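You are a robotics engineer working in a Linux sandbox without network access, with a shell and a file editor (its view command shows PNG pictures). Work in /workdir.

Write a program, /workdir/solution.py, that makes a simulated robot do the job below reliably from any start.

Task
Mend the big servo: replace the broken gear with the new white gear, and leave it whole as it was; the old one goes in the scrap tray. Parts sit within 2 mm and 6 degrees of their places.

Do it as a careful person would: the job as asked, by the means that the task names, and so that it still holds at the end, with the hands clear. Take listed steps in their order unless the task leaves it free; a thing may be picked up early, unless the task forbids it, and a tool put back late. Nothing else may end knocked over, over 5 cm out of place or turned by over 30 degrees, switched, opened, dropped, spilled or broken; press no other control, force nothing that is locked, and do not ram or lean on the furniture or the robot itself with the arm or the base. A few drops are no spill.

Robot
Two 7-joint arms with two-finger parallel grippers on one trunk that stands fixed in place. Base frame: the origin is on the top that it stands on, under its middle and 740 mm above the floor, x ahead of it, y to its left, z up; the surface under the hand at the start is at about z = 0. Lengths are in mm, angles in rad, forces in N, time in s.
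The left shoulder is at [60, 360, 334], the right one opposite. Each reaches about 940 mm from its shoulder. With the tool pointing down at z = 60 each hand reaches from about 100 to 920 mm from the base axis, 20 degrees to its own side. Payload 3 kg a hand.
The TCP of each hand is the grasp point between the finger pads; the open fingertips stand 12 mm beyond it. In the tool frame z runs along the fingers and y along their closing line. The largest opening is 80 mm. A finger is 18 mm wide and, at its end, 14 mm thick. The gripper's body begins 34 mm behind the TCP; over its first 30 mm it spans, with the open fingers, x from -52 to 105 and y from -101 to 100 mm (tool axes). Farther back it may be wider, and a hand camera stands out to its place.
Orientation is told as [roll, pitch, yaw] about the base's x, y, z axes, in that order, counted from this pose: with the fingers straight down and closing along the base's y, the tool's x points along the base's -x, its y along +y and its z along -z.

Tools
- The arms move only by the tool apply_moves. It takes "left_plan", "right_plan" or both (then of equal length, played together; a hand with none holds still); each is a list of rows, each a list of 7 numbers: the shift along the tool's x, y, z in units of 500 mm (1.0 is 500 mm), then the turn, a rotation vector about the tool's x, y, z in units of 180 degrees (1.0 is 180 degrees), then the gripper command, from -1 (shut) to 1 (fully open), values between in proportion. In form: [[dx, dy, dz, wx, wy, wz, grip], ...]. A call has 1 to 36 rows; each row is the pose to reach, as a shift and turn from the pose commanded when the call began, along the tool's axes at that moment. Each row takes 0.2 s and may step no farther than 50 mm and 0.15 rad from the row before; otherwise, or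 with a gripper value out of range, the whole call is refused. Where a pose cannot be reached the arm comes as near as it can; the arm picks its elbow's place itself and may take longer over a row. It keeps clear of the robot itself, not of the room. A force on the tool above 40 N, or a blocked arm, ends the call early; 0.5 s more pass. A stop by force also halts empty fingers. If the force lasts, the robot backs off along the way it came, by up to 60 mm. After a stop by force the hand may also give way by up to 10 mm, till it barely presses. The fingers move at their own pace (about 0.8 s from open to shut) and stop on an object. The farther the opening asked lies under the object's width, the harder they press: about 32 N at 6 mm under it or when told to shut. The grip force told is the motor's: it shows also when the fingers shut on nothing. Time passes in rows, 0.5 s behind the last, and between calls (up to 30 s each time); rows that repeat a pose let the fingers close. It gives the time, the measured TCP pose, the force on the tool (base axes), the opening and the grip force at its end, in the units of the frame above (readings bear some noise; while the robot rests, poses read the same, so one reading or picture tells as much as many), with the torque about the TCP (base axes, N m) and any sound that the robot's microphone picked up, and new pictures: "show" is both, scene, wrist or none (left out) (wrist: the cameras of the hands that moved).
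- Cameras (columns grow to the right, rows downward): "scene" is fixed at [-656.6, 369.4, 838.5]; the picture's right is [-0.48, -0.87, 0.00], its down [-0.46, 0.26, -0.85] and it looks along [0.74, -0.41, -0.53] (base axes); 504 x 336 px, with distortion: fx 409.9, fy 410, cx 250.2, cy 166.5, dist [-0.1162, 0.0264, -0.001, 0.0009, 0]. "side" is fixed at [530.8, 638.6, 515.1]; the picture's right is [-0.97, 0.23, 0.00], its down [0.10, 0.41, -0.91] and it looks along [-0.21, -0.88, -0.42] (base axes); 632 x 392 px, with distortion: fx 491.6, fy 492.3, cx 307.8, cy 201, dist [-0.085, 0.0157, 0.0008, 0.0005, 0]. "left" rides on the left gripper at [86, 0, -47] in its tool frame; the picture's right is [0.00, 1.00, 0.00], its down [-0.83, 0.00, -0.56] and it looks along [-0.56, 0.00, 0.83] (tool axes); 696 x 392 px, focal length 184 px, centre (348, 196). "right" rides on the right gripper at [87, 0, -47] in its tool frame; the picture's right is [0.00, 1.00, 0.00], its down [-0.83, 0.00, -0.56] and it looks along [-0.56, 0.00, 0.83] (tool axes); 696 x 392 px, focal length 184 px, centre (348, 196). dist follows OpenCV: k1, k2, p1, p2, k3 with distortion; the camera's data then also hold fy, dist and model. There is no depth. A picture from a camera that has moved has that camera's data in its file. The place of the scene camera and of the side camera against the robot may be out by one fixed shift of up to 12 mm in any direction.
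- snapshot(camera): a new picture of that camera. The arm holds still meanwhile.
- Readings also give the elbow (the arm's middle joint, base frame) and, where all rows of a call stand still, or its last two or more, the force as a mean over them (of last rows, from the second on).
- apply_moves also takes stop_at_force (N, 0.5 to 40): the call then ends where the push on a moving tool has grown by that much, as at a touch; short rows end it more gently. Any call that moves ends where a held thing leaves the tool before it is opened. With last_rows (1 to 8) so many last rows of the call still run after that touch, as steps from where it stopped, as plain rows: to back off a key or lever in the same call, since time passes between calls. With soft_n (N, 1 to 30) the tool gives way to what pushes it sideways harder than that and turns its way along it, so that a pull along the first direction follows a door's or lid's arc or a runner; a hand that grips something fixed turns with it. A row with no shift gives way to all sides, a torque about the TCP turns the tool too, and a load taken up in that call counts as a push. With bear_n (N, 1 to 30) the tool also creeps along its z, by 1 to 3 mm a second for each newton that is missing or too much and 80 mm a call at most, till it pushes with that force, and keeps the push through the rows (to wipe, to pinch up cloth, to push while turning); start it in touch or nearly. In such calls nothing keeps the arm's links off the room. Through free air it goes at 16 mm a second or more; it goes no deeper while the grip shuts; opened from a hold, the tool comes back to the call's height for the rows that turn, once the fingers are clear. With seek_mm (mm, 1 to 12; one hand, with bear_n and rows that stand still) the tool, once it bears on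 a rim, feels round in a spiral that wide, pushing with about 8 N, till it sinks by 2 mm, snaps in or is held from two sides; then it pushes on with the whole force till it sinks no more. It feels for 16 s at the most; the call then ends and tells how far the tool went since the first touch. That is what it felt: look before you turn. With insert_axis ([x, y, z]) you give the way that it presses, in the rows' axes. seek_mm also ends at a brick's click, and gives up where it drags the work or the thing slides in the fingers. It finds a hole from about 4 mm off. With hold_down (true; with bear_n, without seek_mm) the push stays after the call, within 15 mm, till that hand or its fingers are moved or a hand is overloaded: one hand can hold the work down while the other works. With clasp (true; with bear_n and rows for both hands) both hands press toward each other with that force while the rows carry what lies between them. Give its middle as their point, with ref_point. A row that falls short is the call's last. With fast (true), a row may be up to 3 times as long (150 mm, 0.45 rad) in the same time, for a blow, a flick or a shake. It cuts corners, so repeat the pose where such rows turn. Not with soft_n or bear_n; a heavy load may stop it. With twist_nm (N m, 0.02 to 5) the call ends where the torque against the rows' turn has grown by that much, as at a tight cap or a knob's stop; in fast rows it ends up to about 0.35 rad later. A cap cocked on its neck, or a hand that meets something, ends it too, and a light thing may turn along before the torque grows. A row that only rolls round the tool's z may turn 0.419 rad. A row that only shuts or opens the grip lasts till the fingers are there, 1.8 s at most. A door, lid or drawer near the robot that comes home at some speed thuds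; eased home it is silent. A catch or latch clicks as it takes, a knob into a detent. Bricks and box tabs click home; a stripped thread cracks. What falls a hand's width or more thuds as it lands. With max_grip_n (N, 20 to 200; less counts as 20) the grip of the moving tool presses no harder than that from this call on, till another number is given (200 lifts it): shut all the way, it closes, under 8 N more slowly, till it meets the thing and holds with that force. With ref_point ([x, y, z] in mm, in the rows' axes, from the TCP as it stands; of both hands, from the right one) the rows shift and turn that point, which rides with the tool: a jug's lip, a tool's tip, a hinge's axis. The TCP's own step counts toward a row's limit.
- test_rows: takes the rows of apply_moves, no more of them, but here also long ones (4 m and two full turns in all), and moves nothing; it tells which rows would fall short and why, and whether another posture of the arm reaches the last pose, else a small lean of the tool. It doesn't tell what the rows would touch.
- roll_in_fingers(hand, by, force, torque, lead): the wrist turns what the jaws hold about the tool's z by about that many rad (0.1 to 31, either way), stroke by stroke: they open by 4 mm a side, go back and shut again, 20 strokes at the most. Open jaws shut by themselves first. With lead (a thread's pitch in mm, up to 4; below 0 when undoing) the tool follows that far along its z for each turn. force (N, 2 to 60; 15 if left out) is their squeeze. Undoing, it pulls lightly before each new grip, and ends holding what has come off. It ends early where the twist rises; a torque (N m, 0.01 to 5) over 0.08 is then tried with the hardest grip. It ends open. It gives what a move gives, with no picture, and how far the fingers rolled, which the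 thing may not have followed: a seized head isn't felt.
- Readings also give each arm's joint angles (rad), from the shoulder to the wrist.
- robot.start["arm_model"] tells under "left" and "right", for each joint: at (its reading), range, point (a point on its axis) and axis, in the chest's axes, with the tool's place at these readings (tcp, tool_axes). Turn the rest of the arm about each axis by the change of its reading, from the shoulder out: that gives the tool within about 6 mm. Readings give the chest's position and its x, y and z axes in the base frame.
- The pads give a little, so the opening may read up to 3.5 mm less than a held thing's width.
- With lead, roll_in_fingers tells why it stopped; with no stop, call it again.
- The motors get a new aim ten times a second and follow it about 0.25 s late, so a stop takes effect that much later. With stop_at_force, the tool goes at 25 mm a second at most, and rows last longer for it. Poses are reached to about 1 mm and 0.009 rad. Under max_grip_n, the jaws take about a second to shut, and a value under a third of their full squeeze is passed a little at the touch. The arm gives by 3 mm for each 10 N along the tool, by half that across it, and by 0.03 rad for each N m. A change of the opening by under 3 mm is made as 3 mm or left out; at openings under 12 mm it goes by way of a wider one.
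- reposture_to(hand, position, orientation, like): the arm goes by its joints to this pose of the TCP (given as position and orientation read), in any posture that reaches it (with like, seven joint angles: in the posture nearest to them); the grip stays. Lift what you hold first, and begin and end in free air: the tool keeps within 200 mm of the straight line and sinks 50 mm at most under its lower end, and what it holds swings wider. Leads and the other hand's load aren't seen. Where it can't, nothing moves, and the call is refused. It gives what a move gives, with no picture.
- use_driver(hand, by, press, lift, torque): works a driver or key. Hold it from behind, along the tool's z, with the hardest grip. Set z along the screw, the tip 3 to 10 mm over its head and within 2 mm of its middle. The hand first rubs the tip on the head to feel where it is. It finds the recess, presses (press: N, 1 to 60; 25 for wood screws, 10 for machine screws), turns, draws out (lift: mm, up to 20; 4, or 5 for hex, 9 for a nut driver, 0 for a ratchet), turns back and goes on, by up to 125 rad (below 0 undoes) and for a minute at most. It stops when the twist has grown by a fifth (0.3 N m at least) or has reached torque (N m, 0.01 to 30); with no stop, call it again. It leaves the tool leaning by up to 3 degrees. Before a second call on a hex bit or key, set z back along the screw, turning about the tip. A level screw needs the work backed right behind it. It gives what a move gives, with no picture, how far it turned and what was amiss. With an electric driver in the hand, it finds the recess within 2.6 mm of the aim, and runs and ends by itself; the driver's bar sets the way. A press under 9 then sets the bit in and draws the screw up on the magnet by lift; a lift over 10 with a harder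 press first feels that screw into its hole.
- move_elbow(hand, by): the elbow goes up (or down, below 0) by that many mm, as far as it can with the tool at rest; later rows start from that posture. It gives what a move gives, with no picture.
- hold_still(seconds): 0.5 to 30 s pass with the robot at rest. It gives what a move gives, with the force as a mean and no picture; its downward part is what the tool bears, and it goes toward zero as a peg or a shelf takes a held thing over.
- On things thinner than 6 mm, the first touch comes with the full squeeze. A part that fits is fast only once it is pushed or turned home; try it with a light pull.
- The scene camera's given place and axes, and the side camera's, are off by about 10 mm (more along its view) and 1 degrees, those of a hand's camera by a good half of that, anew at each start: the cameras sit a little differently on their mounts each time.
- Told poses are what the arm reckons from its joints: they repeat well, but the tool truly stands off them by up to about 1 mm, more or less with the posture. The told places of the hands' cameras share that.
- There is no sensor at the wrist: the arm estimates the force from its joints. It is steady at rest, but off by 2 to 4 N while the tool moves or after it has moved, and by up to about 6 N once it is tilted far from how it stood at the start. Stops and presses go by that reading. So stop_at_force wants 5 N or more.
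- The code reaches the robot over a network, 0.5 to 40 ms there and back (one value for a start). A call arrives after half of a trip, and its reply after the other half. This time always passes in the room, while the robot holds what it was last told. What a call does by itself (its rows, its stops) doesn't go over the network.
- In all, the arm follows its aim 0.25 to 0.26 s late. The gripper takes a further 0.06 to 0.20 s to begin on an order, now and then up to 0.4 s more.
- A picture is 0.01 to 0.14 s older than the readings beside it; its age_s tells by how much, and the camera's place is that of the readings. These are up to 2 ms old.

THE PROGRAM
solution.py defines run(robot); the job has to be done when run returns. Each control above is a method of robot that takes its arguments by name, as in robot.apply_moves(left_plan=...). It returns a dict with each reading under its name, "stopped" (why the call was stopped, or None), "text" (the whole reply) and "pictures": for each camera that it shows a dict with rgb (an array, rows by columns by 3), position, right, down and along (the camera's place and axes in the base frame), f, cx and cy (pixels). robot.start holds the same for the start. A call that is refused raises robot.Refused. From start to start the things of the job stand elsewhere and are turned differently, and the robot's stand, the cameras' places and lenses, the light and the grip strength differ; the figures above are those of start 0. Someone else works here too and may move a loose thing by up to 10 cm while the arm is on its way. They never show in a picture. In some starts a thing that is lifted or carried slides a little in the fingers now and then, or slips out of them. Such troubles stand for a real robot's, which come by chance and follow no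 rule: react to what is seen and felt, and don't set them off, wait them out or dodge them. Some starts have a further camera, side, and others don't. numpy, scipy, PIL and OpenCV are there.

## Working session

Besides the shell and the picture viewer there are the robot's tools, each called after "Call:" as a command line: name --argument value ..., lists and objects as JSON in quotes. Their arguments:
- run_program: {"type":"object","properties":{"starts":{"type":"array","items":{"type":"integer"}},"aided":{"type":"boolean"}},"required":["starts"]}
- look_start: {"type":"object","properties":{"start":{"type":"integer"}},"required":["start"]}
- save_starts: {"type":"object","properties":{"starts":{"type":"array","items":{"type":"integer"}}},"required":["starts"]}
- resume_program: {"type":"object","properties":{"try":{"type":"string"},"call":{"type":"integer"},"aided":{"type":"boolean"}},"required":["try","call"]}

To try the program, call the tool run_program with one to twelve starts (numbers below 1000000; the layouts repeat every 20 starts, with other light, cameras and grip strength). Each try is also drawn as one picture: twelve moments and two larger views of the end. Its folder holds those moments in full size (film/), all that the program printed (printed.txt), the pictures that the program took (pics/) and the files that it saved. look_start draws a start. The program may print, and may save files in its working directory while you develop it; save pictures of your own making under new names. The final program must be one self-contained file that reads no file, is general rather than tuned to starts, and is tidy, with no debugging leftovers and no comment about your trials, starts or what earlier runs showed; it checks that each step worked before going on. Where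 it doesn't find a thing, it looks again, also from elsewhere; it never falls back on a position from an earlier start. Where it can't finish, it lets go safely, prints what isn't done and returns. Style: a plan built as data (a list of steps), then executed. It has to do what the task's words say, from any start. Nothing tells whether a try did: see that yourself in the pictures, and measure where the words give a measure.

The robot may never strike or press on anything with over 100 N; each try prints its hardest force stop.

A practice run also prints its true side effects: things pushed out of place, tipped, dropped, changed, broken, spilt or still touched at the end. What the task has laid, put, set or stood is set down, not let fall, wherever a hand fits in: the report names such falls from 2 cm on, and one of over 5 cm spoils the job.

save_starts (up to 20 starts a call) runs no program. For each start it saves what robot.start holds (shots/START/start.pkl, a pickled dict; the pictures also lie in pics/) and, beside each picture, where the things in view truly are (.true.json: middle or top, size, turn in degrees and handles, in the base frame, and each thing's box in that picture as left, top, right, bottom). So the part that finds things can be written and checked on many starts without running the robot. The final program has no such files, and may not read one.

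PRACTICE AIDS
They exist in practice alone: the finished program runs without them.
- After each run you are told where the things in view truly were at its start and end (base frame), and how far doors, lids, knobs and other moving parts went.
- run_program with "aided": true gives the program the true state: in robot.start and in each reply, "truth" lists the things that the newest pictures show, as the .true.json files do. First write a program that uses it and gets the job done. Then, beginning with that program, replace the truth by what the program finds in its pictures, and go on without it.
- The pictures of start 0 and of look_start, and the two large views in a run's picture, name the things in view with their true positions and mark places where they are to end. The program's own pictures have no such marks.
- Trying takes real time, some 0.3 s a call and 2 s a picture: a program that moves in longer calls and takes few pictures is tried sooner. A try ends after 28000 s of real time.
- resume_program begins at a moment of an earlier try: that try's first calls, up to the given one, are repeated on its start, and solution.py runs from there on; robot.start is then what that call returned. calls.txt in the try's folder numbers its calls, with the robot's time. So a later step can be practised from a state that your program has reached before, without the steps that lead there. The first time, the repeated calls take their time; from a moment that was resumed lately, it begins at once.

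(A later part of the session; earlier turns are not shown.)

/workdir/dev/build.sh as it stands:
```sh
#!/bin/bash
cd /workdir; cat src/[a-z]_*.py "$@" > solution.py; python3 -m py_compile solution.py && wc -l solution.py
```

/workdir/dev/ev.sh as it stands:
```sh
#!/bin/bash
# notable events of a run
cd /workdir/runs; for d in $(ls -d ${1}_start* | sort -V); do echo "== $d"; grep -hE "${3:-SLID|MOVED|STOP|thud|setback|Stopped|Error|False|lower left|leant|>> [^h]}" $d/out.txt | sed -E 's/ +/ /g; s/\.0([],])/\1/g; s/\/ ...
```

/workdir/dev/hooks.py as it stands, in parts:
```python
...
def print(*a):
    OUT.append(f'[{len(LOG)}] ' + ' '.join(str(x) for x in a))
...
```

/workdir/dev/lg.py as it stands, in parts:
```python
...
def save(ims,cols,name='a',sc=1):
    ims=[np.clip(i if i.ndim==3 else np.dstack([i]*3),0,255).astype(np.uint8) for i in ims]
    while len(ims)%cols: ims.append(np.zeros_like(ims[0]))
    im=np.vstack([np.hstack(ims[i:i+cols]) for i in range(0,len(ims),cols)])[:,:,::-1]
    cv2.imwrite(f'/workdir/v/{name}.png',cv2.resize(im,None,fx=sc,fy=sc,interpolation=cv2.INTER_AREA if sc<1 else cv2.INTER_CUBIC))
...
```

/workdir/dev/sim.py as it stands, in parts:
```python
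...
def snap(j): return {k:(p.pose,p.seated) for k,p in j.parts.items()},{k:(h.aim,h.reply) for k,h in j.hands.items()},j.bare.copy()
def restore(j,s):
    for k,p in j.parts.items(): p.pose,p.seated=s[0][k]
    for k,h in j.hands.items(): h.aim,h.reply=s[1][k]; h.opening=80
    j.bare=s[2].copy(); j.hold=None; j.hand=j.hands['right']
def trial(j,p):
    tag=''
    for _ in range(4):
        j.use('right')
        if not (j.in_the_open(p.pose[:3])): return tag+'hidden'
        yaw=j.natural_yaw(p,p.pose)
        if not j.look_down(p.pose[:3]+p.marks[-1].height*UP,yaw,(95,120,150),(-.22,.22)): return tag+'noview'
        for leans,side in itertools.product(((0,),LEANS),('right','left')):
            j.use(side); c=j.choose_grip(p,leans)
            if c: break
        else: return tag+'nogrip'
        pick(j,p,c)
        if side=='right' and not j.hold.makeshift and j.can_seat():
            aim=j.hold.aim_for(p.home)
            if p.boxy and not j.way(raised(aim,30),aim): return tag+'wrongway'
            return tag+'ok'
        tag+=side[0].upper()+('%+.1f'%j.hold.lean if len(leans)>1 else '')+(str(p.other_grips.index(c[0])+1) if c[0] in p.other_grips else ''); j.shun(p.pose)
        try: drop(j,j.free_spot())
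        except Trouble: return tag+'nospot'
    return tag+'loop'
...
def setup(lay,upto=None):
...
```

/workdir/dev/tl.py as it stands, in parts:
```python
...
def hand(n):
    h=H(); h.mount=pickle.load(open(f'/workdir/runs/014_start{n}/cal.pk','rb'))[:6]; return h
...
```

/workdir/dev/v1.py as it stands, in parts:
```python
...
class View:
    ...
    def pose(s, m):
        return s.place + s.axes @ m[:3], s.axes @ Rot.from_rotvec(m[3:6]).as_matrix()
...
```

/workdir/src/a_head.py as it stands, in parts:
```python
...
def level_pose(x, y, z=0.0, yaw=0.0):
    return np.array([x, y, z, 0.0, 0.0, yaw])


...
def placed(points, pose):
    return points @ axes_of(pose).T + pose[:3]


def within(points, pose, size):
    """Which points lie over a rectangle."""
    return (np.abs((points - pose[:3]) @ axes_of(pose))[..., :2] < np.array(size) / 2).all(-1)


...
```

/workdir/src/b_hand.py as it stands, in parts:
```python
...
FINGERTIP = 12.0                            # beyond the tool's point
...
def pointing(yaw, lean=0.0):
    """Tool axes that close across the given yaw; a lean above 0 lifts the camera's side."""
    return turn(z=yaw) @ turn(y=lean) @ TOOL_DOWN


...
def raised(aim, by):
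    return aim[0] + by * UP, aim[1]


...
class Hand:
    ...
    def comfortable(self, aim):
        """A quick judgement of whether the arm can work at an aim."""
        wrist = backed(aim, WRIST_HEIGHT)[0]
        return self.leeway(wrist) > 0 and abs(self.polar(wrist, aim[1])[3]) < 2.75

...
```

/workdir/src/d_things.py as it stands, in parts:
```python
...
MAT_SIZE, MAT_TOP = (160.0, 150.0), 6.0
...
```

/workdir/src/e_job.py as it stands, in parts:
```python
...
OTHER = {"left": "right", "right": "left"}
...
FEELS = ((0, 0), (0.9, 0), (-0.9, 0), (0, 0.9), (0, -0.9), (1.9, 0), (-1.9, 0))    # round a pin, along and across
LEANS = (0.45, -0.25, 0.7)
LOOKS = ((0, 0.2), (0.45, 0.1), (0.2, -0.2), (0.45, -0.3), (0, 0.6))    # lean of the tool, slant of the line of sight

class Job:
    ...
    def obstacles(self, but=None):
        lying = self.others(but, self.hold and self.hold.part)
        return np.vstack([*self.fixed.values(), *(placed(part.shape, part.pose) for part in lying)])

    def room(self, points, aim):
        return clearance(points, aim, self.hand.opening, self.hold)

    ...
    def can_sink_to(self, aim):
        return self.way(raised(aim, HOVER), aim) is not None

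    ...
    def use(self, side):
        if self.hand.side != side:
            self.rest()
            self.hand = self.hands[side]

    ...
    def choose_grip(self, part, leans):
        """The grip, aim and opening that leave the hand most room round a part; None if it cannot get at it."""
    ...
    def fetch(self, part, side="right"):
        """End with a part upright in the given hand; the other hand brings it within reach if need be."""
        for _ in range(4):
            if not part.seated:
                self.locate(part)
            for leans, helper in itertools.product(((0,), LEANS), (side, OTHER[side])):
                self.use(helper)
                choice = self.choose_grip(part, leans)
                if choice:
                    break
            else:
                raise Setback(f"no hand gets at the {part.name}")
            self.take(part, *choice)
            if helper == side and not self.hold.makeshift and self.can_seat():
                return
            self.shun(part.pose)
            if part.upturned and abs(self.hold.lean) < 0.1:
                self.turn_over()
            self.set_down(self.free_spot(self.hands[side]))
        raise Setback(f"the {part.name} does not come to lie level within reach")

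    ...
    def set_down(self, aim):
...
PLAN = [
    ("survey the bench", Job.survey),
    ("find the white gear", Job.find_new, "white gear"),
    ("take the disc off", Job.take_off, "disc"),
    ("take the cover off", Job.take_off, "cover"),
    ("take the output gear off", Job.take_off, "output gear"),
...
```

```bash
cd /workdir && cat dev/state.py; cat > dev/q60.py <<'E'
exec(open('dev/sim.py').read())
j=setup(9,'disc'); p=j.parts['disc']; print(j.leaflet.round(2), p.pose.round(1), j.servo.round(2))
s=snap(j)
for leans in ((0,),LEANS,(0.15,),(0.25,),(0.3,),(0.35,),(-0.15,),(-0.45,)):
    rows=[]
    for x in range(285,340,5):
        p.pose=level_pose(x,-10,0,3.1); r=[]
        for side in ('right',):
            j.use(side); c=j.choose_grip(p,leans); r.append('.' if c is None else '#')
        rows.append(''.join(r)); restore(j,s)
    print(leans,' '.join(rows))
E
python3 dev/q60.py
```

```text
import pickle,time,glob,sys
exec(open('/workdir/dev/lg.py').read()); exec(open('/workdir/src/e_job.py').read())
def state(run,i):
    L=pickle.load(open(f'/workdir/runs/{run}/log.pkl','rb'))
    class Rb:
        start=pickle.load(open(f"/workdir/shots/{int(run.split('start')[1])%20}/start.pkl",'rb')); Refused=KeyError
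        def test_rows(s,**k): return {'text':'every row is in reach'}
    j=Job(Rb()); V=[]
    for v in pics(run):
        V.append(v)
        if len(V)==4: break
    e=L[i-1]
    for v in V: v.hand=j.hand
    j.hand.mount=e['mount'] if e['side']=='right' else L[45]['mount']
    j.place_leaflet(V); j.servo=e['homes']['cover']*[1,1,0,1,1,1]; j.fixed['servo']=placed(CASE,j.servo); j.working_yaw=j.hand.across(j.servo)
    j.mat,j.bare=find_mat(V),bare_reach(V); j.fixed['mat']=placed(MAT,j.mat); j.find_tray(V); j.fixed['clutter']=j.clutter(V)
    for k,p in j.parts.items(): p.home,p.pose=e['homes'][k],e['poses'][k]; p.seated=p.pose is not None and p.pose[2]>40
    for h in j.hands.values(): h.reply=e; h.aim=h.position,h.axes
    j.V=V; return j
[ 3.6401e+02 -2.2030e+01  0.0000e+00  0.0000e+00  0.0000e+00 -1.0000e-01] [ 280. -100.    0.    0.    0.   -0.] [203.09 -16.36   0.     0.     0.     1.57]
(0,) . . . . . . . . # # .
(0.45, -0.25, 0.7) # # # # # . . # # . .
(0.15,) # # # . . . . # . . .
(0.25,) . # # # # # # . . . .
(0.3,) . . . . # # # . . . .
(0.35,) . . # # # # # . . . .
(-0.15,) . . . . . . . . . . .
(-0.45,) . . . . . . . . . . .
```

```bash
cd /workdir && cat > dev/q61.py <<'E'
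# where can a moved part not be gripped, and which further leans would help
exec(open('dev/sim.py').read())
out=[]; EXTRA=(0.15,0.25,0.3,0.35,0.57,0.85,-0.12,-0.4)
for lay in eval(sys.argv[1]):
    j=setup(lay); rnd=random.Random(lay+100); t0=time.time()
    j.can_sink_to=lambda aim: j.hand.comfortable(aim)
    def can(p,leans):
        for side in ('right','left'):
            j.hand=j.hands[side]
            if j.choose_grip(p,leans): return True
        return False
    for n in ('white gear','brass gear','output gear','cover','disc'):
        p=j.parts[n]; p0=p.pose; k=0
        for _ in range(2000):
            if k>=(int(sys.argv[2]) if n!='white gear' else 0): break
            a,d=rnd.uniform(0,6.283),rnd.uniform(30,100); pose=p0*[1,1,0,0,0,1]+level_pose(d*math.cos(a),d*math.sin(a),0,rnd.uniform(-.5,.5))
            P=placed(p.shape,pose); O=j.obstacles(but=p)
            onmat=within(P,j.mat,MAT_SIZE)
            if onmat.any() and not onmat.all(): continue
            if onmat.all(): pose[Z]=6
            if cKDTree(O[:,:2]).query(P[:,:2])[0].min()<5 or within(pose[:3],j.tray,(100,80)) or pose[Y]>400 or pose[X]<-40: continue
            p.pose=pose; k+=1
            r='level' if can(p,(0,)) else 'lean' if can(p,LEANS) else tuple(l for l in EXTRA if can(p,(l,)))
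            out.append((lay,n,pose,r))
        p.pose,p.seated=p.home,True
    print(lay,'%.0fs'%(time.time()-t0),[(n[:3],tuple(q[:2].round().astype(int).tolist()),r) for l,n,q,r in out if l==lay and isinstance(r,tuple)],flush=True)
pickle.dump(out,open(f'v/gap{sys.argv[3]}.pkl','wb'))
E
export OMP_NUM_THREADS=1 OPENBLAS_NUM_THREADS=1
(timeout 560 python3 dev/q61.py "range(0,20,2)" 80 a > v/ga.txt 2>&1 & timeout 560 python3 dev/q61.py "range(1,20,2)" 80 b > v/gb.txt 2>&1; wait); cat v/ga.txt v/gb.txt
```

```text
0 4s []
2 7s [('bra', (425, -116), (-0.4,))]
4 4s []
6 6s [('bra', (229, -29), ())]
8 6s []
10 7s [('bra', (360, -98), ())]
12 4s []
14 5s [('bra', (473, -207), (0.85, -0.4)), ('bra', (465, -203), (0.85, -0.4))]
16 5s []
18 4s [('bra', (431, -246), ()), ('bra', (425, -246), (0.85, -0.4))]
1 5s []
3 5s []
5 7s []
7 7s []
9 8s [('bra', (209, 346), ()), ('dis', (271, -32), (-0.12,))]
11 6s [('cov', (405, 13), (0.57,))]
13 4s [('bra', (434, -123), ())]
15 5s []
17 6s []
19 4s []
```

```bash
cd /workdir && cp -r src old/src_068 && python3 - <<'E'
p='src/e_job.py'; s=open(p).read()
a="LEANS = (0.45, -0.25, 0.7)\n"
assert s.count(a)==1
s=s.replace(a,"LEANS = (0,), (0.45, -0.25, 0.7), (0.25, 0.35, 0.57, -0.12)     # of the tool for a grip, the most welcome first\n")
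a="itertools.product(((0,), LEANS), (side, OTHER[side]))"
assert s.count(a)==1
s=s.replace(a,"itertools.product(LEANS, (side, OTHER[side]))")
open(p,'w').write(s)
p='dev/sim.py'; s=open(p).read()
s=s.replace("itertools.product(((0,),LEANS),('right','left'))","itertools.product(LEANS,('right','left'))")
open(p,'w').write(s)
E
grep -n "LEANS" src/*.py; dev/build.sh; awk 'length>120' solution.py | wc -l
cat > dev/q62.py <<'E'
exec(open('dev/sim.py').read())
j=setup(9,'disc'); p=j.parts['disc']; s=snap(j)
for y in (-40,-10,20):
    r=[]
    for x in range(270,340,5):
        p.pose=level_pose(x,y,0,3.1); r.append(f'{x}:{trial(j,p)}'); restore(j,s)
    print(y,' '.join(r))
E
python3 dev/q62.py
```

```text
src/e_job.py:18:LEANS = (0,), (0.45, -0.25, 0.7), (0.25, 0.35, 0.57, -0.12)     # of the tool for a grip, the most welcome first
src/e_job.py:417:            for leans, helper in itertools.product(LEANS, (side, OTHER[side])):
1487 solution.py
0
-40 270:R-0.3ok 275:ok 280:ok 285:R+0.5ok 290:R+0.5ok 295:R+0.5ok 300:R+0.5ok 305:R+0.4ok 310:R+0.5ok 315:R+0.5ok 320:R+0.5ok 325:ok 330:R+0.6ok 335:R-0.1ok
-10 270:R-0.1ok 275:ok 280:ok 285:R+0.5ok 290:R+0.5ok 295:R+0.5ok 300:R+0.5ok 305:R+0.5ok 310:R+0.3ok 315:R+0.3ok 320:R+0.5ok 325:ok 330:ok 335:R-0.1ok
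20 270:R-0.3ok 275:ok 280:ok 285:ok 290:R+0.5ok 295:R+0.5ok 300:R+0.5ok 305:R+0.5ok 310:R+0.5ok 315:L+0.5ok 320:L+0.5ok 325:L+0.5ok 330:ok 335:ok
```

Call:
run_program --starts '[429,436,437,438,439,440,441,442,443,444,445,446]'

```text
start 429: the program ran to its end; ended at 648 s after 637 calls; force stops 0; side effects: none; picture: runs/069_start429/film.png
truly, at the start (base frame, mm): white gear middle [255.0, 143.0, 15.0], turned -65.0 degrees; gear cover middle [203.0, 0.0, 63.0], turned -90.0 degrees; servo disc middle [203.0, -17.0, 84.0], turned -90.0 degrees; scrap tray top [148.0, -212.0, 4.0], turned -78.0 degrees; servo leaflet middle [460.0, -32.0, 133.0], turned -96.0 degrees; scrap tray middle [148.0, -212.0, 10.0], turned -78.0 degrees
truly, at the end (base frame, mm): white gear middle [203.0, -17.0, 58.0], turned -68.0 degrees; gear cover middle [203.0, 0.0, 63.0], turned -90.0 degrees; servo disc middle [203.0, -17.0, 84.0], turned -94.0 degrees; broken gear middle [148.0, -212.0, 9.0], turned -138.0 degrees; scrap tray top [148.0, -212.0, 4.0], turned -78.0 degrees
The servo is mended.

start 436: the program ran to its end; ended at 719 s after 696 calls; force stops 0; side effects: none; picture: runs/069_start436/film.png
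truly, at the start (base frame, mm): white gear middle [273.0, 236.0, 16.0], turned -88.0 degrees; gear cover middle [253.0, 50.0, 63.0], turned -90.0 degrees; servo disc middle [253.0, 33.0, 84.0], turned -90.0 degrees; scrap tray top [275.0, -108.0, 4.0], turned 162.0 degrees; servo leaflet middle [477.0, 5.0, 133.0], turned -98.0 degrees; number six rib middle [487.0, 483.0, 18.0], turned -180.0 degrees; number three rib middle [454.0, 476.0, 18.0], turned 180.0 degrees; number eight rib middle [421.0, 487.0, 18.0], turned -180.0 degrees; number one rib middle [388.0, 471.0, 18.0], turned 180.0 degrees; number five rib middle [355.0, 480.0, 18.0], turned -180.0 degrees; number nine rib middle [322.0, 489.0, 18.0], turned -180.0 degrees; number two rib middle [289.0, 474.0, 18.0], turned -180.0 degrees
truly, at the end (base frame, mm): white gear middle [253.0, 33.0, 58.0], turned -125.0 degrees; gear cover middle [253.0, 50.0, 63.0], turned -90.0 degrees; servo disc middle [253.0, 33.0, 84.0], turned -90.0 degrees; broken gear middle [276.0, -109.0, 9.0], turned -153.0 degrees; scrap tray top [275.0, -108.0, 4.0], turned 162.0 degrees
The servo is mended.

start 437: the program ran to its end; ended at 599 s after 582 calls; force stops 0; side effects: none; picture: runs/069_start437/film.png
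truly, at the start (base frame, mm): white gear middle [280.0, 169.0, 11.0], turned -78.0 degrees; gear cover middle [203.0, 0.0, 63.0], turned -90.0 degrees; servo disc middle [203.0, -17.0, 84.0], turned -90.0 degrees; scrap tray top [192.0, -244.0, 4.0], turned -52.0 degrees; servo leaflet middle [471.0, -92.0, 133.0], turned -99.0 degrees
truly, at the end (base frame, mm): white gear middle [203.0, -17.0, 58.0], turned -62.0 degrees; gear cover middle [203.0, 0.0, 63.0], turned -90.0 degrees; servo disc middle [203.0, -17.0, 84.0], turned -90.0 degrees; scrap tray top [192.0, -244.0, 4.0], turned -52.0 degrees
The servo is mended.

start 438: the program ran to its end; ended at 632 s after 625 calls; force stops 0; side effects: none; picture: runs/069_start438/film.png
truly, at the start (base frame, mm): white gear middle [204.0, 194.0, 11.0], turned -99.0 degrees; gear cover middle [203.0, 50.0, 63.0], turned -90.0 degrees; servo disc middle [203.0, 33.0, 84.0], turned -90.0 degrees; scrap tray top [108.0, -119.0, 4.0], turned -59.0 degrees; servo leaflet middle [488.0, -1.0, 133.0], turned -103.0 degrees; number six rib middle [437.0, 483.0, 18.0], turned -180.0 degrees; number three rib middle [404.0, 476.0, 18.0], turned 180.0 degrees; number eight rib middle [371.0, 487.0, 18.0], turned -180.0 degrees; number one rib middle [338.0, 471.0, 18.0], turned 180.0 degrees; number five rib middle [305.0, 480.0, 18.0], turned -180.0 degrees
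truly, at the end (base frame, mm): white gear middle [203.0, 33.0, 58.0], turned -38.0 degrees; gear cover middle [203.0, 50.0, 63.0], turned -90.0 degrees; servo disc middle [203.0, 33.0, 84.0], turned -90.0 degrees; broken gear middle [109.0, -119.0, 9.0], turned 165.0 degrees; scrap tray top [108.0, -119.0, 4.0], turned -59.0 degrees
setback: the cover slipped from the fingers
The servo is mended.

start 439: the program ran to its end; ended at 564 s after 568 calls; force stops 0; side effects: none; picture: runs/069_start439/film.png
truly, at the start (base frame, mm): white gear middle [259.0, 215.0, 11.0], turned -116.0 degrees; gear cover middle [253.0, 50.0, 63.0], turned -90.0 degrees; servo disc middle [253.0, 33.0, 84.0], turned -90.0 degrees; scrap tray top [293.0, -140.0, 4.0], turned -88.0 degrees; servo leaflet middle [526.0, -80.0, 133.0], turned -77.0 degrees
truly, at the end (base frame, mm): white gear middle [253.0, 33.0, 58.0], turned -115.0 degrees; gear cover middle [253.0, 50.0, 63.0], turned -90.0 degrees; servo disc middle [253.0, 33.0, 84.0], turned -91.0 degrees; broken gear middle [292.0, -141.0, 9.0], turned 6.0 degrees; scrap tray top [293.0, -140.0, 4.0], turned -88.0 degrees
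The servo is mended.

start 440: the program ran to its end; ended at 585 s after 612 calls; force stops 0; side effects: none; picture: runs/069_start440/film.png
truly, at the start (base frame, mm): white gear middle [265.0, 83.0, 11.0], turned -77.0 degrees; gear cover middle [253.0, -50.0, 63.0], turned -90.0 degrees; servo disc middle [253.0, -67.0, 84.0], turned -90.0 degrees; scrap tray top [108.0, -111.0, 4.0], turned 113.0 degrees; servo leaflet middle [563.0, -43.0, 133.0], turned -73.0 degrees; number six rib middle [487.0, 383.0, 18.0], turned -180.0 degrees; number three rib middle [454.0, 376.0, 18.0], turned -180.0 degrees
truly, at the end (base frame, mm): white gear middle [253.0, -67.0, 58.0], turned -18.0 degrees; gear cover middle [253.0, -50.0, 63.0], turned -90.0 degrees; servo disc middle [253.0, -67.0, 84.0], turned -90.0 degrees; broken gear middle [108.0, -111.0, 9.0], turned 158.0 degrees; scrap tray top [108.0, -111.0, 4.0], turned 113.0 degrees; number six rib middle [487.0, 383.0, 18.0], turned -180.0 degrees; number three rib middle [454.0, 376.0, 18.0], turned -180.0 degrees
The servo is mended.

start 441: the program ran to its end; ended at 557 s after 574 calls; force stops 0; side effects: none; picture: runs/069_start441/film.png
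truly, at the start (base frame, mm): white gear middle [263.0, 184.0, 11.0], turned -80.0 degrees; gear cover middle [253.0, 50.0, 63.0], turned -90.0 degrees; servo disc middle [253.0, 33.0, 84.0], turned -90.0 degrees; scrap tray top [257.0, -77.0, 4.0], turned 177.0 degrees; servo leaflet middle [539.0, 26.0, 133.0], turned -98.0 degrees; number three rib middle [454.0, 476.0, 18.0], turned -180.0 degrees; number six rib middle [487.0, 483.0, 18.0], turned -180.0 degrees; number one rib middle [388.0, 472.0, 18.0], turned -180.0 degrees; number eight rib middle [421.0, 487.0, 18.0], turned -180.0 degrees
truly, at the end (base frame, mm): white gear middle [253.0, 33.0, 58.0], turned -28.0 degrees; gear cover middle [253.0, 50.0, 63.0], turned -90.0 degrees; servo disc middle [253.0, 33.0, 84.0], turned -90.0 degrees; broken gear middle [257.0, -76.0, 9.0], turned -92.0 degrees; scrap tray top [257.0, -77.0, 4.0], turned 177.0 degrees
The servo is mended.

start 442: the program ran to its end; ended at 576 s after 593 calls; force stops 0; side effects: none; picture: runs/069_start442/film.png
truly, at the start (base frame, mm): white gear middle [196.0, 133.0, 16.0], turned -105.0 degrees; gear cover middle [203.0, 0.0, 63.0], turned -90.0 degrees; servo disc middle [203.0, -17.0, 84.0], turned -90.0 degrees; scrap tray top [296.0, 29.0, 4.0], turned -60.0 degrees; servo leaflet middle [520.0, -20.0, 133.0], turned -75.0 degrees; number six rib middle [437.0, 433.0, 18.0], turned -180.0 degrees; number three rib middle [404.0, 426.0, 18.0], turned 180.0 degrees
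truly, at the end (base frame, mm): white gear middle [203.0, -17.0, 58.0], turned -105.0 degrees; gear cover middle [203.0, 0.0, 63.0], turned -90.0 degrees; servo disc middle [203.0, -17.0, 84.0], turned -90.0 degrees; broken gear middle [303.0, 33.0, 9.0], turned 29.0 degrees; scrap tray top [296.0, 29.0, 4.0], turned -60.0 degrees
The servo is mended.

start 443: the program ran to its end; ended at 554 s after 562 calls; force stops 0; side effects: none; picture: runs/069_start443/film.png
truly, at the start (base frame, mm): white gear middle [257.0, 193.0, 11.0], turned -97.0 degrees; gear cover middle [253.0, 50.0, 63.0], turned -90.0 degrees; servo disc middle [253.0, 33.0, 84.0], turned -90.0 degrees; scrap tray top [229.0, -176.0, 4.0], turned -102.0 degrees; servo leaflet middle [535.0, 104.0, 133.0], turned -81.0 degrees; number six rib middle [487.0, 483.0, 18.0], turned -180.0 degrees; number three rib middle [454.0, 476.0, 18.0], turned -180.0 degrees; scrap tray middle [229.0, -176.0, 10.0], turned -102.0 degrees; number eight rib middle [421.0, 487.0, 18.0], turned -180.0 degrees; number one rib middle [388.0, 472.0, 18.0], turned -180.0 degrees; number five rib middle [355.0, 481.0, 18.0], turned -180.0 degrees
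truly, at the end (base frame, mm): white gear middle [253.0, 33.0, 58.0], turned -32.0 degrees; gear cover middle [253.0, 50.0, 63.0], turned -90.0 degrees; servo disc middle [253.0, 33.0, 84.0], turned -90.0 degrees; broken gear middle [229.0, -177.0, 9.0], turned 164.0 degrees; scrap tray top [229.0, -176.0, 4.0], turned -102.0 degrees
The servo is mended.

start 444: the program ran to its end; ended at 559 s after 558 calls; force stops 0; side effects: none; picture: runs/069_start444/film.png
truly, at the start (base frame, mm): white gear middle [265.0, 225.0, 11.0], turned -60.0 degrees; gear cover middle [253.0, 50.0, 63.0], turned -90.0 degrees; servo disc middle [253.0, 33.0, 84.0], turned -90.0 degrees; scrap tray top [313.0, -121.0, 4.0], turned -91.0 degrees; servo leaflet middle [544.0, 106.0, 133.0], turned -105.0 degrees; number six rib middle [487.0, 483.0, 18.0], turned -180.0 degrees; number three rib middle [454.0, 476.0, 18.0], turned 180.0 degrees; number eight rib middle [421.0, 487.0, 18.0], turned -180.0 degrees; number one rib middle [388.0, 471.0, 18.0], turned 180.0 degrees
truly, at the end (base frame, mm): white gear middle [253.0, 33.0, 58.0], turned -1.0 degrees; gear cover middle [253.0, 50.0, 63.0], turned -90.0 degrees; servo disc middle [253.0, 33.0, 84.0], turned -90.0 degrees; broken gear middle [313.0, -121.0, 9.0], turned 180.0 degrees; scrap tray top [313.0, -121.0, 4.0], turned -91.0 degrees; servo leaflet middle [544.0, 106.0, 133.0], turned -105.0 degrees
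The servo is mended.

start 445: the program ran to its end; ended at 555 s after 579 calls; force stops 0; side effects: none; picture: runs/069_start445/film.png
truly, at the start (base frame, mm): white gear middle [228.0, 162.0, 11.0], turned -97.0 degrees; gear cover middle [253.0, 0.0, 63.0], turned -90.0 degrees; servo disc middle [253.0, -17.0, 84.0], turned -90.0 degrees; scrap tray top [173.0, -208.0, 4.0], turned -80.0 degrees; servo leaflet middle [531.0, -56.0, 133.0], turned -104.0 degrees; number six rib middle [487.0, 433.0, 18.0], turned -180.0 degrees
truly, at the end (base frame, mm): white gear middle [253.0, -17.0, 58.0], turned -98.0 degrees; gear cover middle [253.0, 0.0, 63.0], turned -90.0 degrees; servo disc middle [253.0, -17.0, 84.0], turned -90.0 degrees; scrap tray top [173.0, -208.0, 4.0], turned -80.0 degrees; number six rib middle [487.0, 433.0, 18.0], turned -180.0 degrees
The servo is mended.

start 446: the program ran to its end; ended at 545 s after 552 calls; force stops 0; side effects: none; picture: runs/069_start446/film.png
truly, at the start (base frame, mm): white gear middle [257.0, 199.0, 11.0], turned -99.0 degrees; gear cover middle [253.0, 50.0, 63.0], turned -90.0 degrees; servo disc middle [253.0, 33.0, 84.0], turned -90.0 degrees; scrap tray top [273.0, -92.0, 4.0], turned -106.0 degrees; servo leaflet middle [518.0, -78.0, 133.0], turned -71.0 degrees; number six rib middle [487.0, 483.0, 18.0], turned -180.0 degrees; number three rib middle [454.0, 476.0, 18.0], turned -180.0 degrees; number eight rib middle [421.0, 487.0, 18.0], turned -180.0 degrees; number one rib middle [388.0, 472.0, 18.0], turned -180.0 degrees
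truly, at the end (base frame, mm): white gear middle [253.0, 33.0, 58.0], turned -32.0 degrees; gear cover middle [253.0, 50.0, 63.0], turned -90.0 degrees; servo disc middle [253.0, 33.0, 84.0], turned -90.0 degrees; broken gear middle [273.0, -92.0, 9.0], turned -46.0 degrees; scrap tray top [273.0, -92.0, 4.0], turned -106.0 degrees
The servo is mended.
```

```bash
cd /workdir && cp solution.py old/solution_069.py; cat > dev/ends.py <<'E'
import sys,glob,os
from PIL import Image, ImageDraw
ds=sorted(glob.glob(f'/workdir/runs/{sys.argv[1]}_start*'))
im=Image.new('RGB',(1600,800))
for i,d in enumerate(ds):
    x,y=(i%4)*400,(i//4)*266
    p=Image.open(sorted(glob.glob(d+'/film/*.png'))[-1]).convert('RGB'); w,h=p.size
    im.paste(p.crop((int(w*.28),int(h*.2),int(w*.78),h)).resize((266,266),Image.LANCZOS),(x,y))
    fs=sorted(glob.glob(d+'/pics/*_right.png'))
    for k,f in enumerate((fs[-5],fs[-4])):
        im.paste(Image.open(f).convert('RGB').crop((348-75,196-115,348+75,196+35)).resize((133,133),Image.LANCZOS),(x+266,y+133*k))
    ImageDraw.Draw(im).text((x+3,y+3),d[-3:],fill='yellow')
im.save('/workdir/dev/v_ends.png')
E
python3 dev/ends.py 069
```

```text
(no output)
```

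View /workdir/dev/v_ends.png

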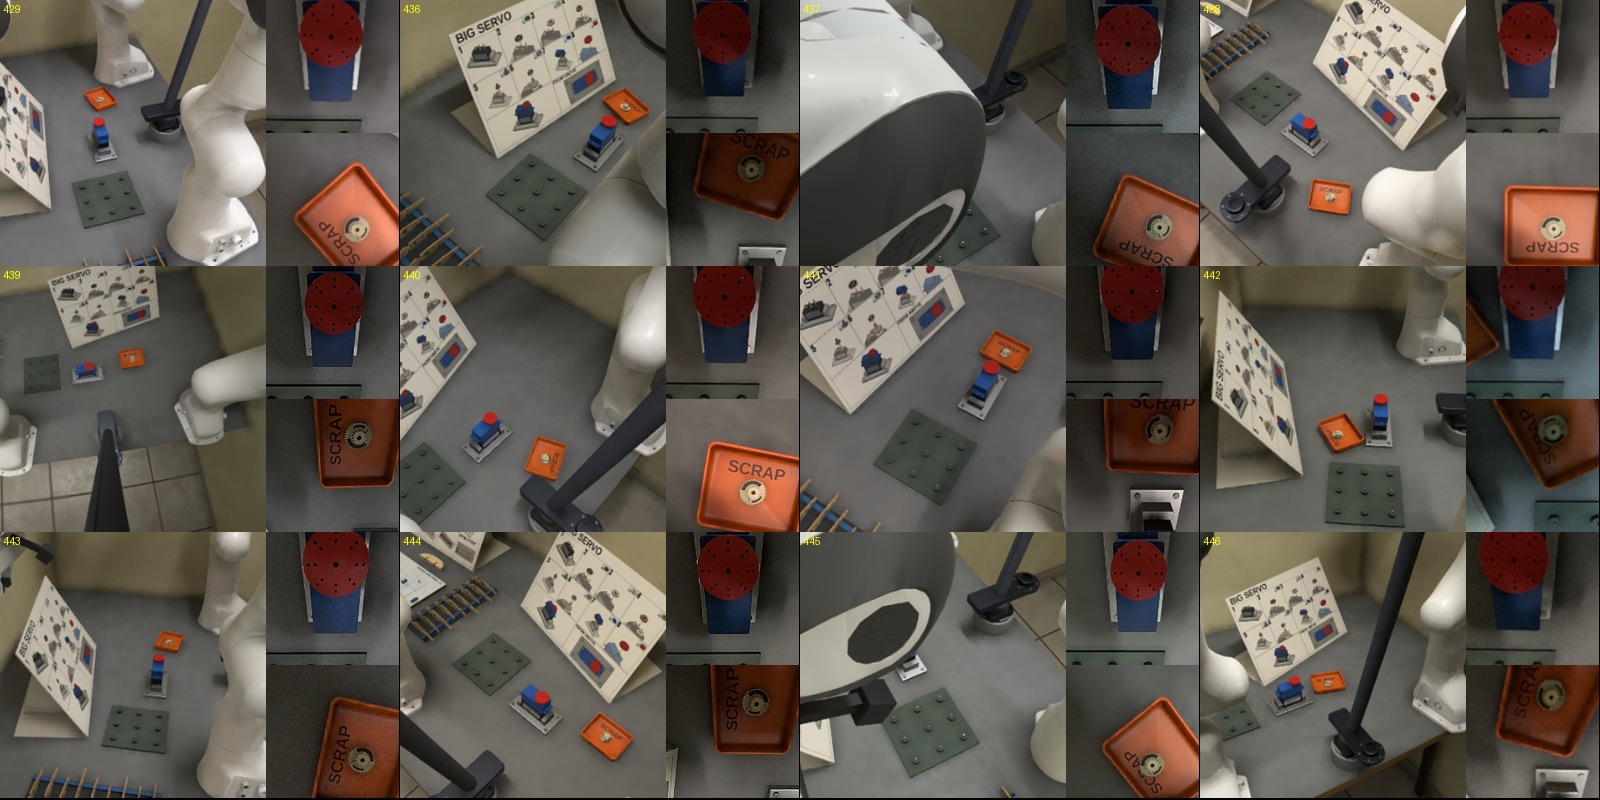

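View /workdir/runs/069_start429/film.png

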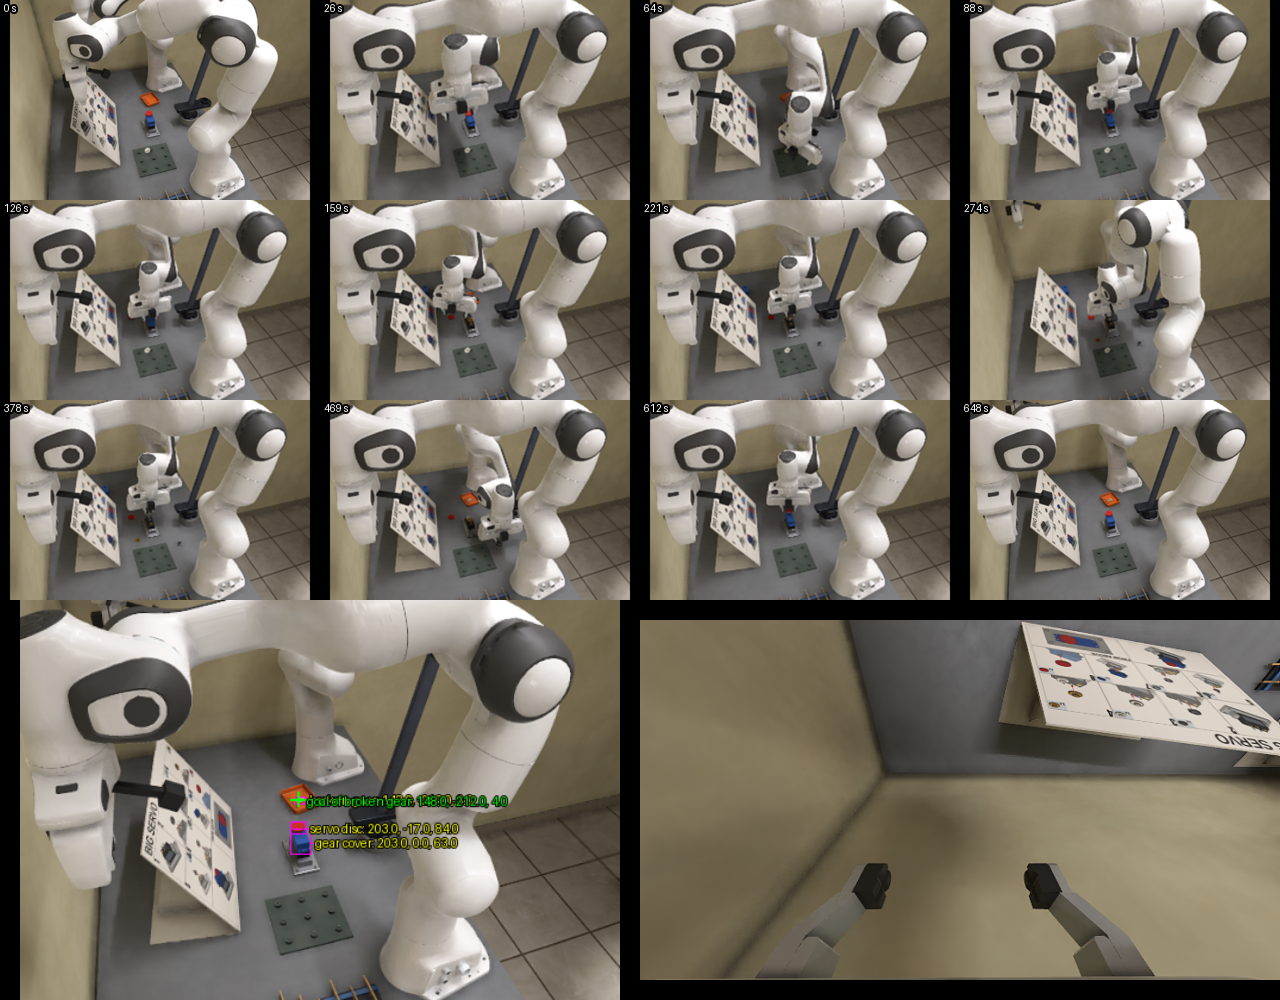

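```bash
cd /workdir && cat dev/force.py; cat dev/e.sh; cat > dev/gap.py <<'E'


# ======== practice: wedge the disc between servo and leaflet; first grip of each parked part from the last tier ========
import random
_rnd = random.SystemRandom()
def wedge(job):
    part = job.parts['disc']
    if job.leaflet[X] - job.servo[X] > 175: return
    job.fetch(part)
    x = _rnd.uniform(309, 317)
    for yaw in (math.pi, 0):
        axes = pointing(yaw)
        aim = np.r_[(np.array([x, -10, 0]) - axes @ job.hold.offset)[:2], max(job.hold.height, FINGERTIP + .7)], axes
        print('wedge', x, yaw, job.room(job.obstacles(), raised(aim, 3)), job.can_sink_to(aim))
        if job.can_sink_to(aim) and job.room(job.obstacles(), raised(aim, 3)) > -4: break
    job.set_down(aim)
PLAN.insert(7, ('wedge', wedge))
_choose = Job.choose_grip
_done = set()
def choose(job, part, leans):
    if not part.seated and part.name not in _done and part.name not in ('disc', 'broken gear'):
        _done.add(part.name)
        lean = _rnd.choice(LEANS[2]); c = _choose(job, part, (lean,)); print('forced lean', part.name, lean, bool(c))
        if c: return c
    c = _choose(job, part, leans)
    if c and leans != (0,): print('lean', part.name, job.hand.side, round(math.asin(c[1][1][Z, X]), 2))
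    return c
Job.choose_grip = choose
E
dev/build.sh dev/hooks.py dev/gap.py
```

```text
# ======== practice: force the rarely used grips ========
import random
_ways = Job.ways_to_hold; _choose = Job.choose_grip
TODO = {}; RND = []
def choose(self, part, leans):
    if not RND: RND.append(random.Random(int(self.rec.start['pictures']['right']['rgb'].sum())))
    if part.seated or part.tilted: return _choose(self, part, leans)
    if part.name not in TODO:
        TODO[part.name] = [RND[0].choice([0.7, 0.7, 0.45, -0.25, 'left'])] + ([RND[0].choice([0, 1, 2, 2])] if part.boxy else [])
        RND[0].shuffle(TODO[part.name])
    if TODO[part.name]:
        w = TODO[part.name][0]
        if w == 'left' and self.hand.side == 'right': return None
        TODO[part.name].pop(0)
        if type(w) is int: Job.ways_to_hold = lambda s, p, l: [o for o in _ways(s, p, l) if o[0] is p.other_grips[w]]
        c = _choose(self, part, (w,) if type(w) is float else (0,)); Job.ways_to_hold = _ways
        key('forced', part.name, w, bool(c))
        if c: return c
    return _choose(self, part, leans)
Job.choose_grip = choose
#!/bin/bash
/workdir/dev/ev.sh $1 ${2:-8} 'MOVED.*\] -> .*tilt|STOP|setback|Stopped|Error|inspect.*False|sits.*False|lower left [3-9]|leant|>> [^h]|DROP' | grep -v "ball bearing" | sed -E 's/stopped in row [0-9]+ \((.)[a-z]* hand\): the held thing//' | awk '/^==/{h=$2; next} {if(h){print "== " h; h=""} print}'
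1615 solution.py
```

Call:
run_program --starts '[9,29,49,69,21,22,23,25]' --aided true

```text
start 9: the program ran to its end; ended at 871 s after 835 calls; force stops 0; side effects: none; picture: runs/070_start9/film.png
truly, at the start (base frame, mm): white gear middle [255.0, 143.0, 15.0], turned -65.0 degrees; gear cover middle [203.0, 0.0, 63.0], turned -90.0 degrees; servo disc middle [203.0, -17.0, 84.0], turned -90.0 degrees; scrap tray top [148.0, -212.0, 4.0], turned -78.0 degrees; servo leaflet middle [460.0, -32.0, 133.0], turned -96.0 degrees
truly, at the end (base frame, mm): white gear middle [203.0, -17.0, 58.0], turned -63.0 degrees; gear cover middle [203.0, 0.0, 63.0], turned -90.0 degrees; servo disc middle [203.0, -17.0, 84.0], turned -90.0 degrees; broken gear middle [147.0, -212.0, 9.0], turned -123.0 degrees; scrap tray top [148.0, -212.0, 4.0], turned -78.0 degrees
calls 664 cpu 19 setbacks 0 | [664] The servo is mended.

start 29: the program ran to its end; ended at 888 s after 850 calls; force stops 0; side effects: none; picture: runs/070_start29/film.png
truly, at the start (base frame, mm): white gear middle [255.0, 143.0, 15.0], turned -65.0 degrees; gear cover middle [203.0, 0.0, 63.0], turned -90.0 degrees; servo disc middle [203.0, -17.0, 84.0], turned -90.0 degrees; scrap tray top [148.0, -212.0, 4.0], turned -78.0 degrees; servo leaflet middle [460.0, -32.0, 133.0], turned -96.0 degrees
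truly, at the end (base frame, mm): white gear middle [203.0, -17.0, 58.0], turned -65.0 degrees; gear cover middle [203.0, 0.0, 63.0], turned -90.0 degrees; servo disc middle [203.0, -17.0, 84.0], turned -90.0 degrees; scrap tray top [148.0, -212.0, 4.0], turned -78.0 degrees
calls 684 cpu 20 setbacks 0 | [684] The servo is mended.

start 49: the program ran to its end; ended at 1068 s after 1001 calls; force stops 0; side effects: none; picture: runs/070_start49/film.png
truly, at the start (base frame, mm): white gear middle [255.0, 143.0, 15.0], turned -65.0 degrees; gear cover middle [203.0, 0.0, 63.0], turned -90.0 degrees; servo disc middle [203.0, -17.0, 84.0], turned -90.0 degrees; scrap tray top [148.0, -212.0, 4.0], turned -78.0 degrees; servo leaflet middle [460.0, -32.0, 133.0], turned -96.0 degrees
truly, at the end (base frame, mm): white gear middle [203.0, -17.0, 58.0], turned 20.0 degrees; gear cover middle [203.0, 0.0, 63.0], turned -90.0 degrees; servo disc middle [203.0, -17.0, 84.0], turned -89.0 degrees; broken gear middle [148.0, -212.0, 9.0], turned -137.0 degrees; scrap tray top [148.0, -212.0, 4.0], turned -78.0 degrees
calls 805 cpu 23 setbacks 1 | [805] The servo is mended.

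start 69: the program ran to its end; ended at 1011 s after 979 calls; force stops 0; side effects: none; picture: runs/070_start69/film.png
truly, at the start (base frame, mm): white gear middle [255.0, 143.0, 15.0], turned -65.0 degrees; gear cover middle [203.0, 0.0, 63.0], turned -90.0 degrees; servo disc middle [203.0, -17.0, 84.0], turned -90.0 degrees; scrap tray top [148.0, -212.0, 4.0], turned -78.0 degrees; servo leaflet middle [460.0, -32.0, 133.0], turned -96.0 degrees
truly, at the end (base frame, mm): white gear middle [203.0, -17.0, 58.0], turned -64.0 degrees; gear cover middle [203.0, 0.0, 63.0], turned -90.0 degrees; servo disc middle [203.0, -17.0, 84.0], turned -90.0 degrees; broken gear middle [149.0, -212.0, 9.0], turned -137.0 degrees; scrap tray top [148.0, -212.0, 4.0], turned -78.0 degrees
calls 760 cpu 24 setbacks 1 | [760] The servo is mended.

start 21: the program ran to its end; ended at 805 s after 790 calls; force stops 0; side effects: none; picture: runs/070_start21/film.png
truly, at the start (base frame, mm): white gear middle [263.0, 184.0, 11.0], turned -80.0 degrees; gear cover middle [253.0, 50.0, 63.0], turned -90.0 degrees; servo disc middle [253.0, 33.0, 84.0], turned -90.0 degrees; scrap tray top [256.0, -77.0, 4.0], turned 177.0 degrees; servo leaflet middle [539.0, 26.0, 133.0], turned -98.0 degrees; number six rib middle [487.0, 483.0, 18.0], turned -180.0 degrees; number three rib middle [454.0, 476.0, 18.0], turned 180.0 degrees; number eight rib middle [421.0, 487.0, 18.0], turned -180.0 degrees; number one rib middle [388.0, 471.0, 18.0], turned 180.0 degrees; number five rib middle [355.0, 480.0, 18.0], turned -180.0 degrees; number nine rib middle [322.0, 489.0, 18.0], turned -180.0 degrees
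truly, at the end (base frame, mm): white gear middle [253.0, 33.0, 58.0], turned -75.0 degrees; gear cover middle [253.0, 50.0, 63.0], turned -90.0 degrees; servo disc middle [253.0, 33.0, 84.0], turned -90.0 degrees; broken gear middle [256.0, -76.0, 9.0], turned -94.0 degrees; scrap tray top [256.0, -77.0, 4.0], turned 177.0 degrees
calls 631 cpu 16 setbacks 1 | [631] The servo is mended.

start 22: the program ran to its end; ended at 725 s after 748 calls; force stops 0; side effects: none; picture: runs/070_start22/film.png
truly, at the start (base frame, mm): white gear middle [196.0, 133.0, 16.0], turned -105.0 degrees; gear cover middle [203.0, 0.0, 63.0], turned -90.0 degrees; servo disc middle [203.0, -17.0, 84.0], turned -90.0 degrees; scrap tray top [296.0, 29.0, 4.0], turned -60.0 degrees; servo leaflet middle [520.0, -20.0, 133.0], turned -75.0 degrees; number six rib middle [437.0, 433.0, 18.0], turned -180.0 degrees
truly, at the end (base frame, mm): white gear middle [203.0, -17.0, 58.0], turned -103.0 degrees; gear cover middle [203.0, 0.0, 63.0], turned -90.0 degrees; servo disc middle [203.0, -17.0, 84.0], turned -90.0 degrees; broken gear middle [303.0, 32.0, 9.0], turned 30.0 degrees; scrap tray top [296.0, 29.0, 4.0], turned -60.0 degrees
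calls 585 cpu 15 setbacks 1 | [585] The servo is mended.

start 23: the program ran to its end; ended at 739 s after 757 calls; force stops 0; side effects: none; picture: runs/070_start23/film.png
truly, at the start (base frame, mm): white gear middle [258.0, 193.0, 11.0], turned -97.0 degrees; gear cover middle [253.0, 50.0, 63.0], turned -90.0 degrees; servo disc middle [253.0, 33.0, 84.0], turned -90.0 degrees; scrap tray top [229.0, -176.0, 4.0], turned -102.0 degrees; servo leaflet middle [535.0, 104.0, 133.0], turned -81.0 degrees; number six rib middle [487.0, 483.0, 18.0], turned -180.0 degrees; number three rib middle [454.0, 476.0, 18.0], turned 180.0 degrees; number eight rib middle [421.0, 487.0, 18.0], turned -180.0 degrees; number one rib middle [388.0, 471.0, 18.0], turned 180.0 degrees; scrap tray middle [229.0, -176.0, 10.0], turned -102.0 degrees; number five rib middle [355.0, 480.0, 18.0], turned -180.0 degrees
truly, at the end (base frame, mm): white gear middle [253.0, 33.0, 58.0], turned -97.0 degrees; gear cover middle [253.0, 50.0, 63.0], turned -90.0 degrees; servo disc middle [253.0, 33.0, 84.0], turned -90.0 degrees; broken gear middle [229.0, -176.0, 9.0], turned 167.0 degrees; scrap tray top [229.0, -176.0, 4.0], turned -102.0 degrees
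calls 602 cpu 15 setbacks 0 | [602] The servo is mended.

start 25: the program ran to its end; ended at 723 s after 735 calls; force stops 0; side effects: none; picture: runs/070_start25/film.png
truly, at the start (base frame, mm): white gear middle [228.0, 162.0, 11.0], turned -97.0 degrees; gear cover middle [253.0, 0.0, 63.0], turned -90.0 degrees; servo disc middle [253.0, -17.0, 84.0], turned -90.0 degrees; scrap tray top [173.0, -208.0, 4.0], turned -80.0 degrees; servo leaflet middle [531.0, -56.0, 133.0], turned -104.0 degrees
truly, at the end (base frame, mm): white gear middle [253.0, -17.0, 58.0], turned -98.0 degrees; gear cover middle [253.0, 0.0, 63.0], turned -90.0 degrees; servo disc middle [253.0, -17.0, 84.0], turned -95.0 degrees; broken gear middle [182.0, -206.0, 9.0], turned 14.0 degrees; scrap tray top [173.0, -208.0, 4.0], turned -80.0 degrees; number six rib middle [487.0, 433.0, 18.0], turned -180.0 degrees
calls 581 cpu 14 setbacks 0 | [581] The servo is mended.
```

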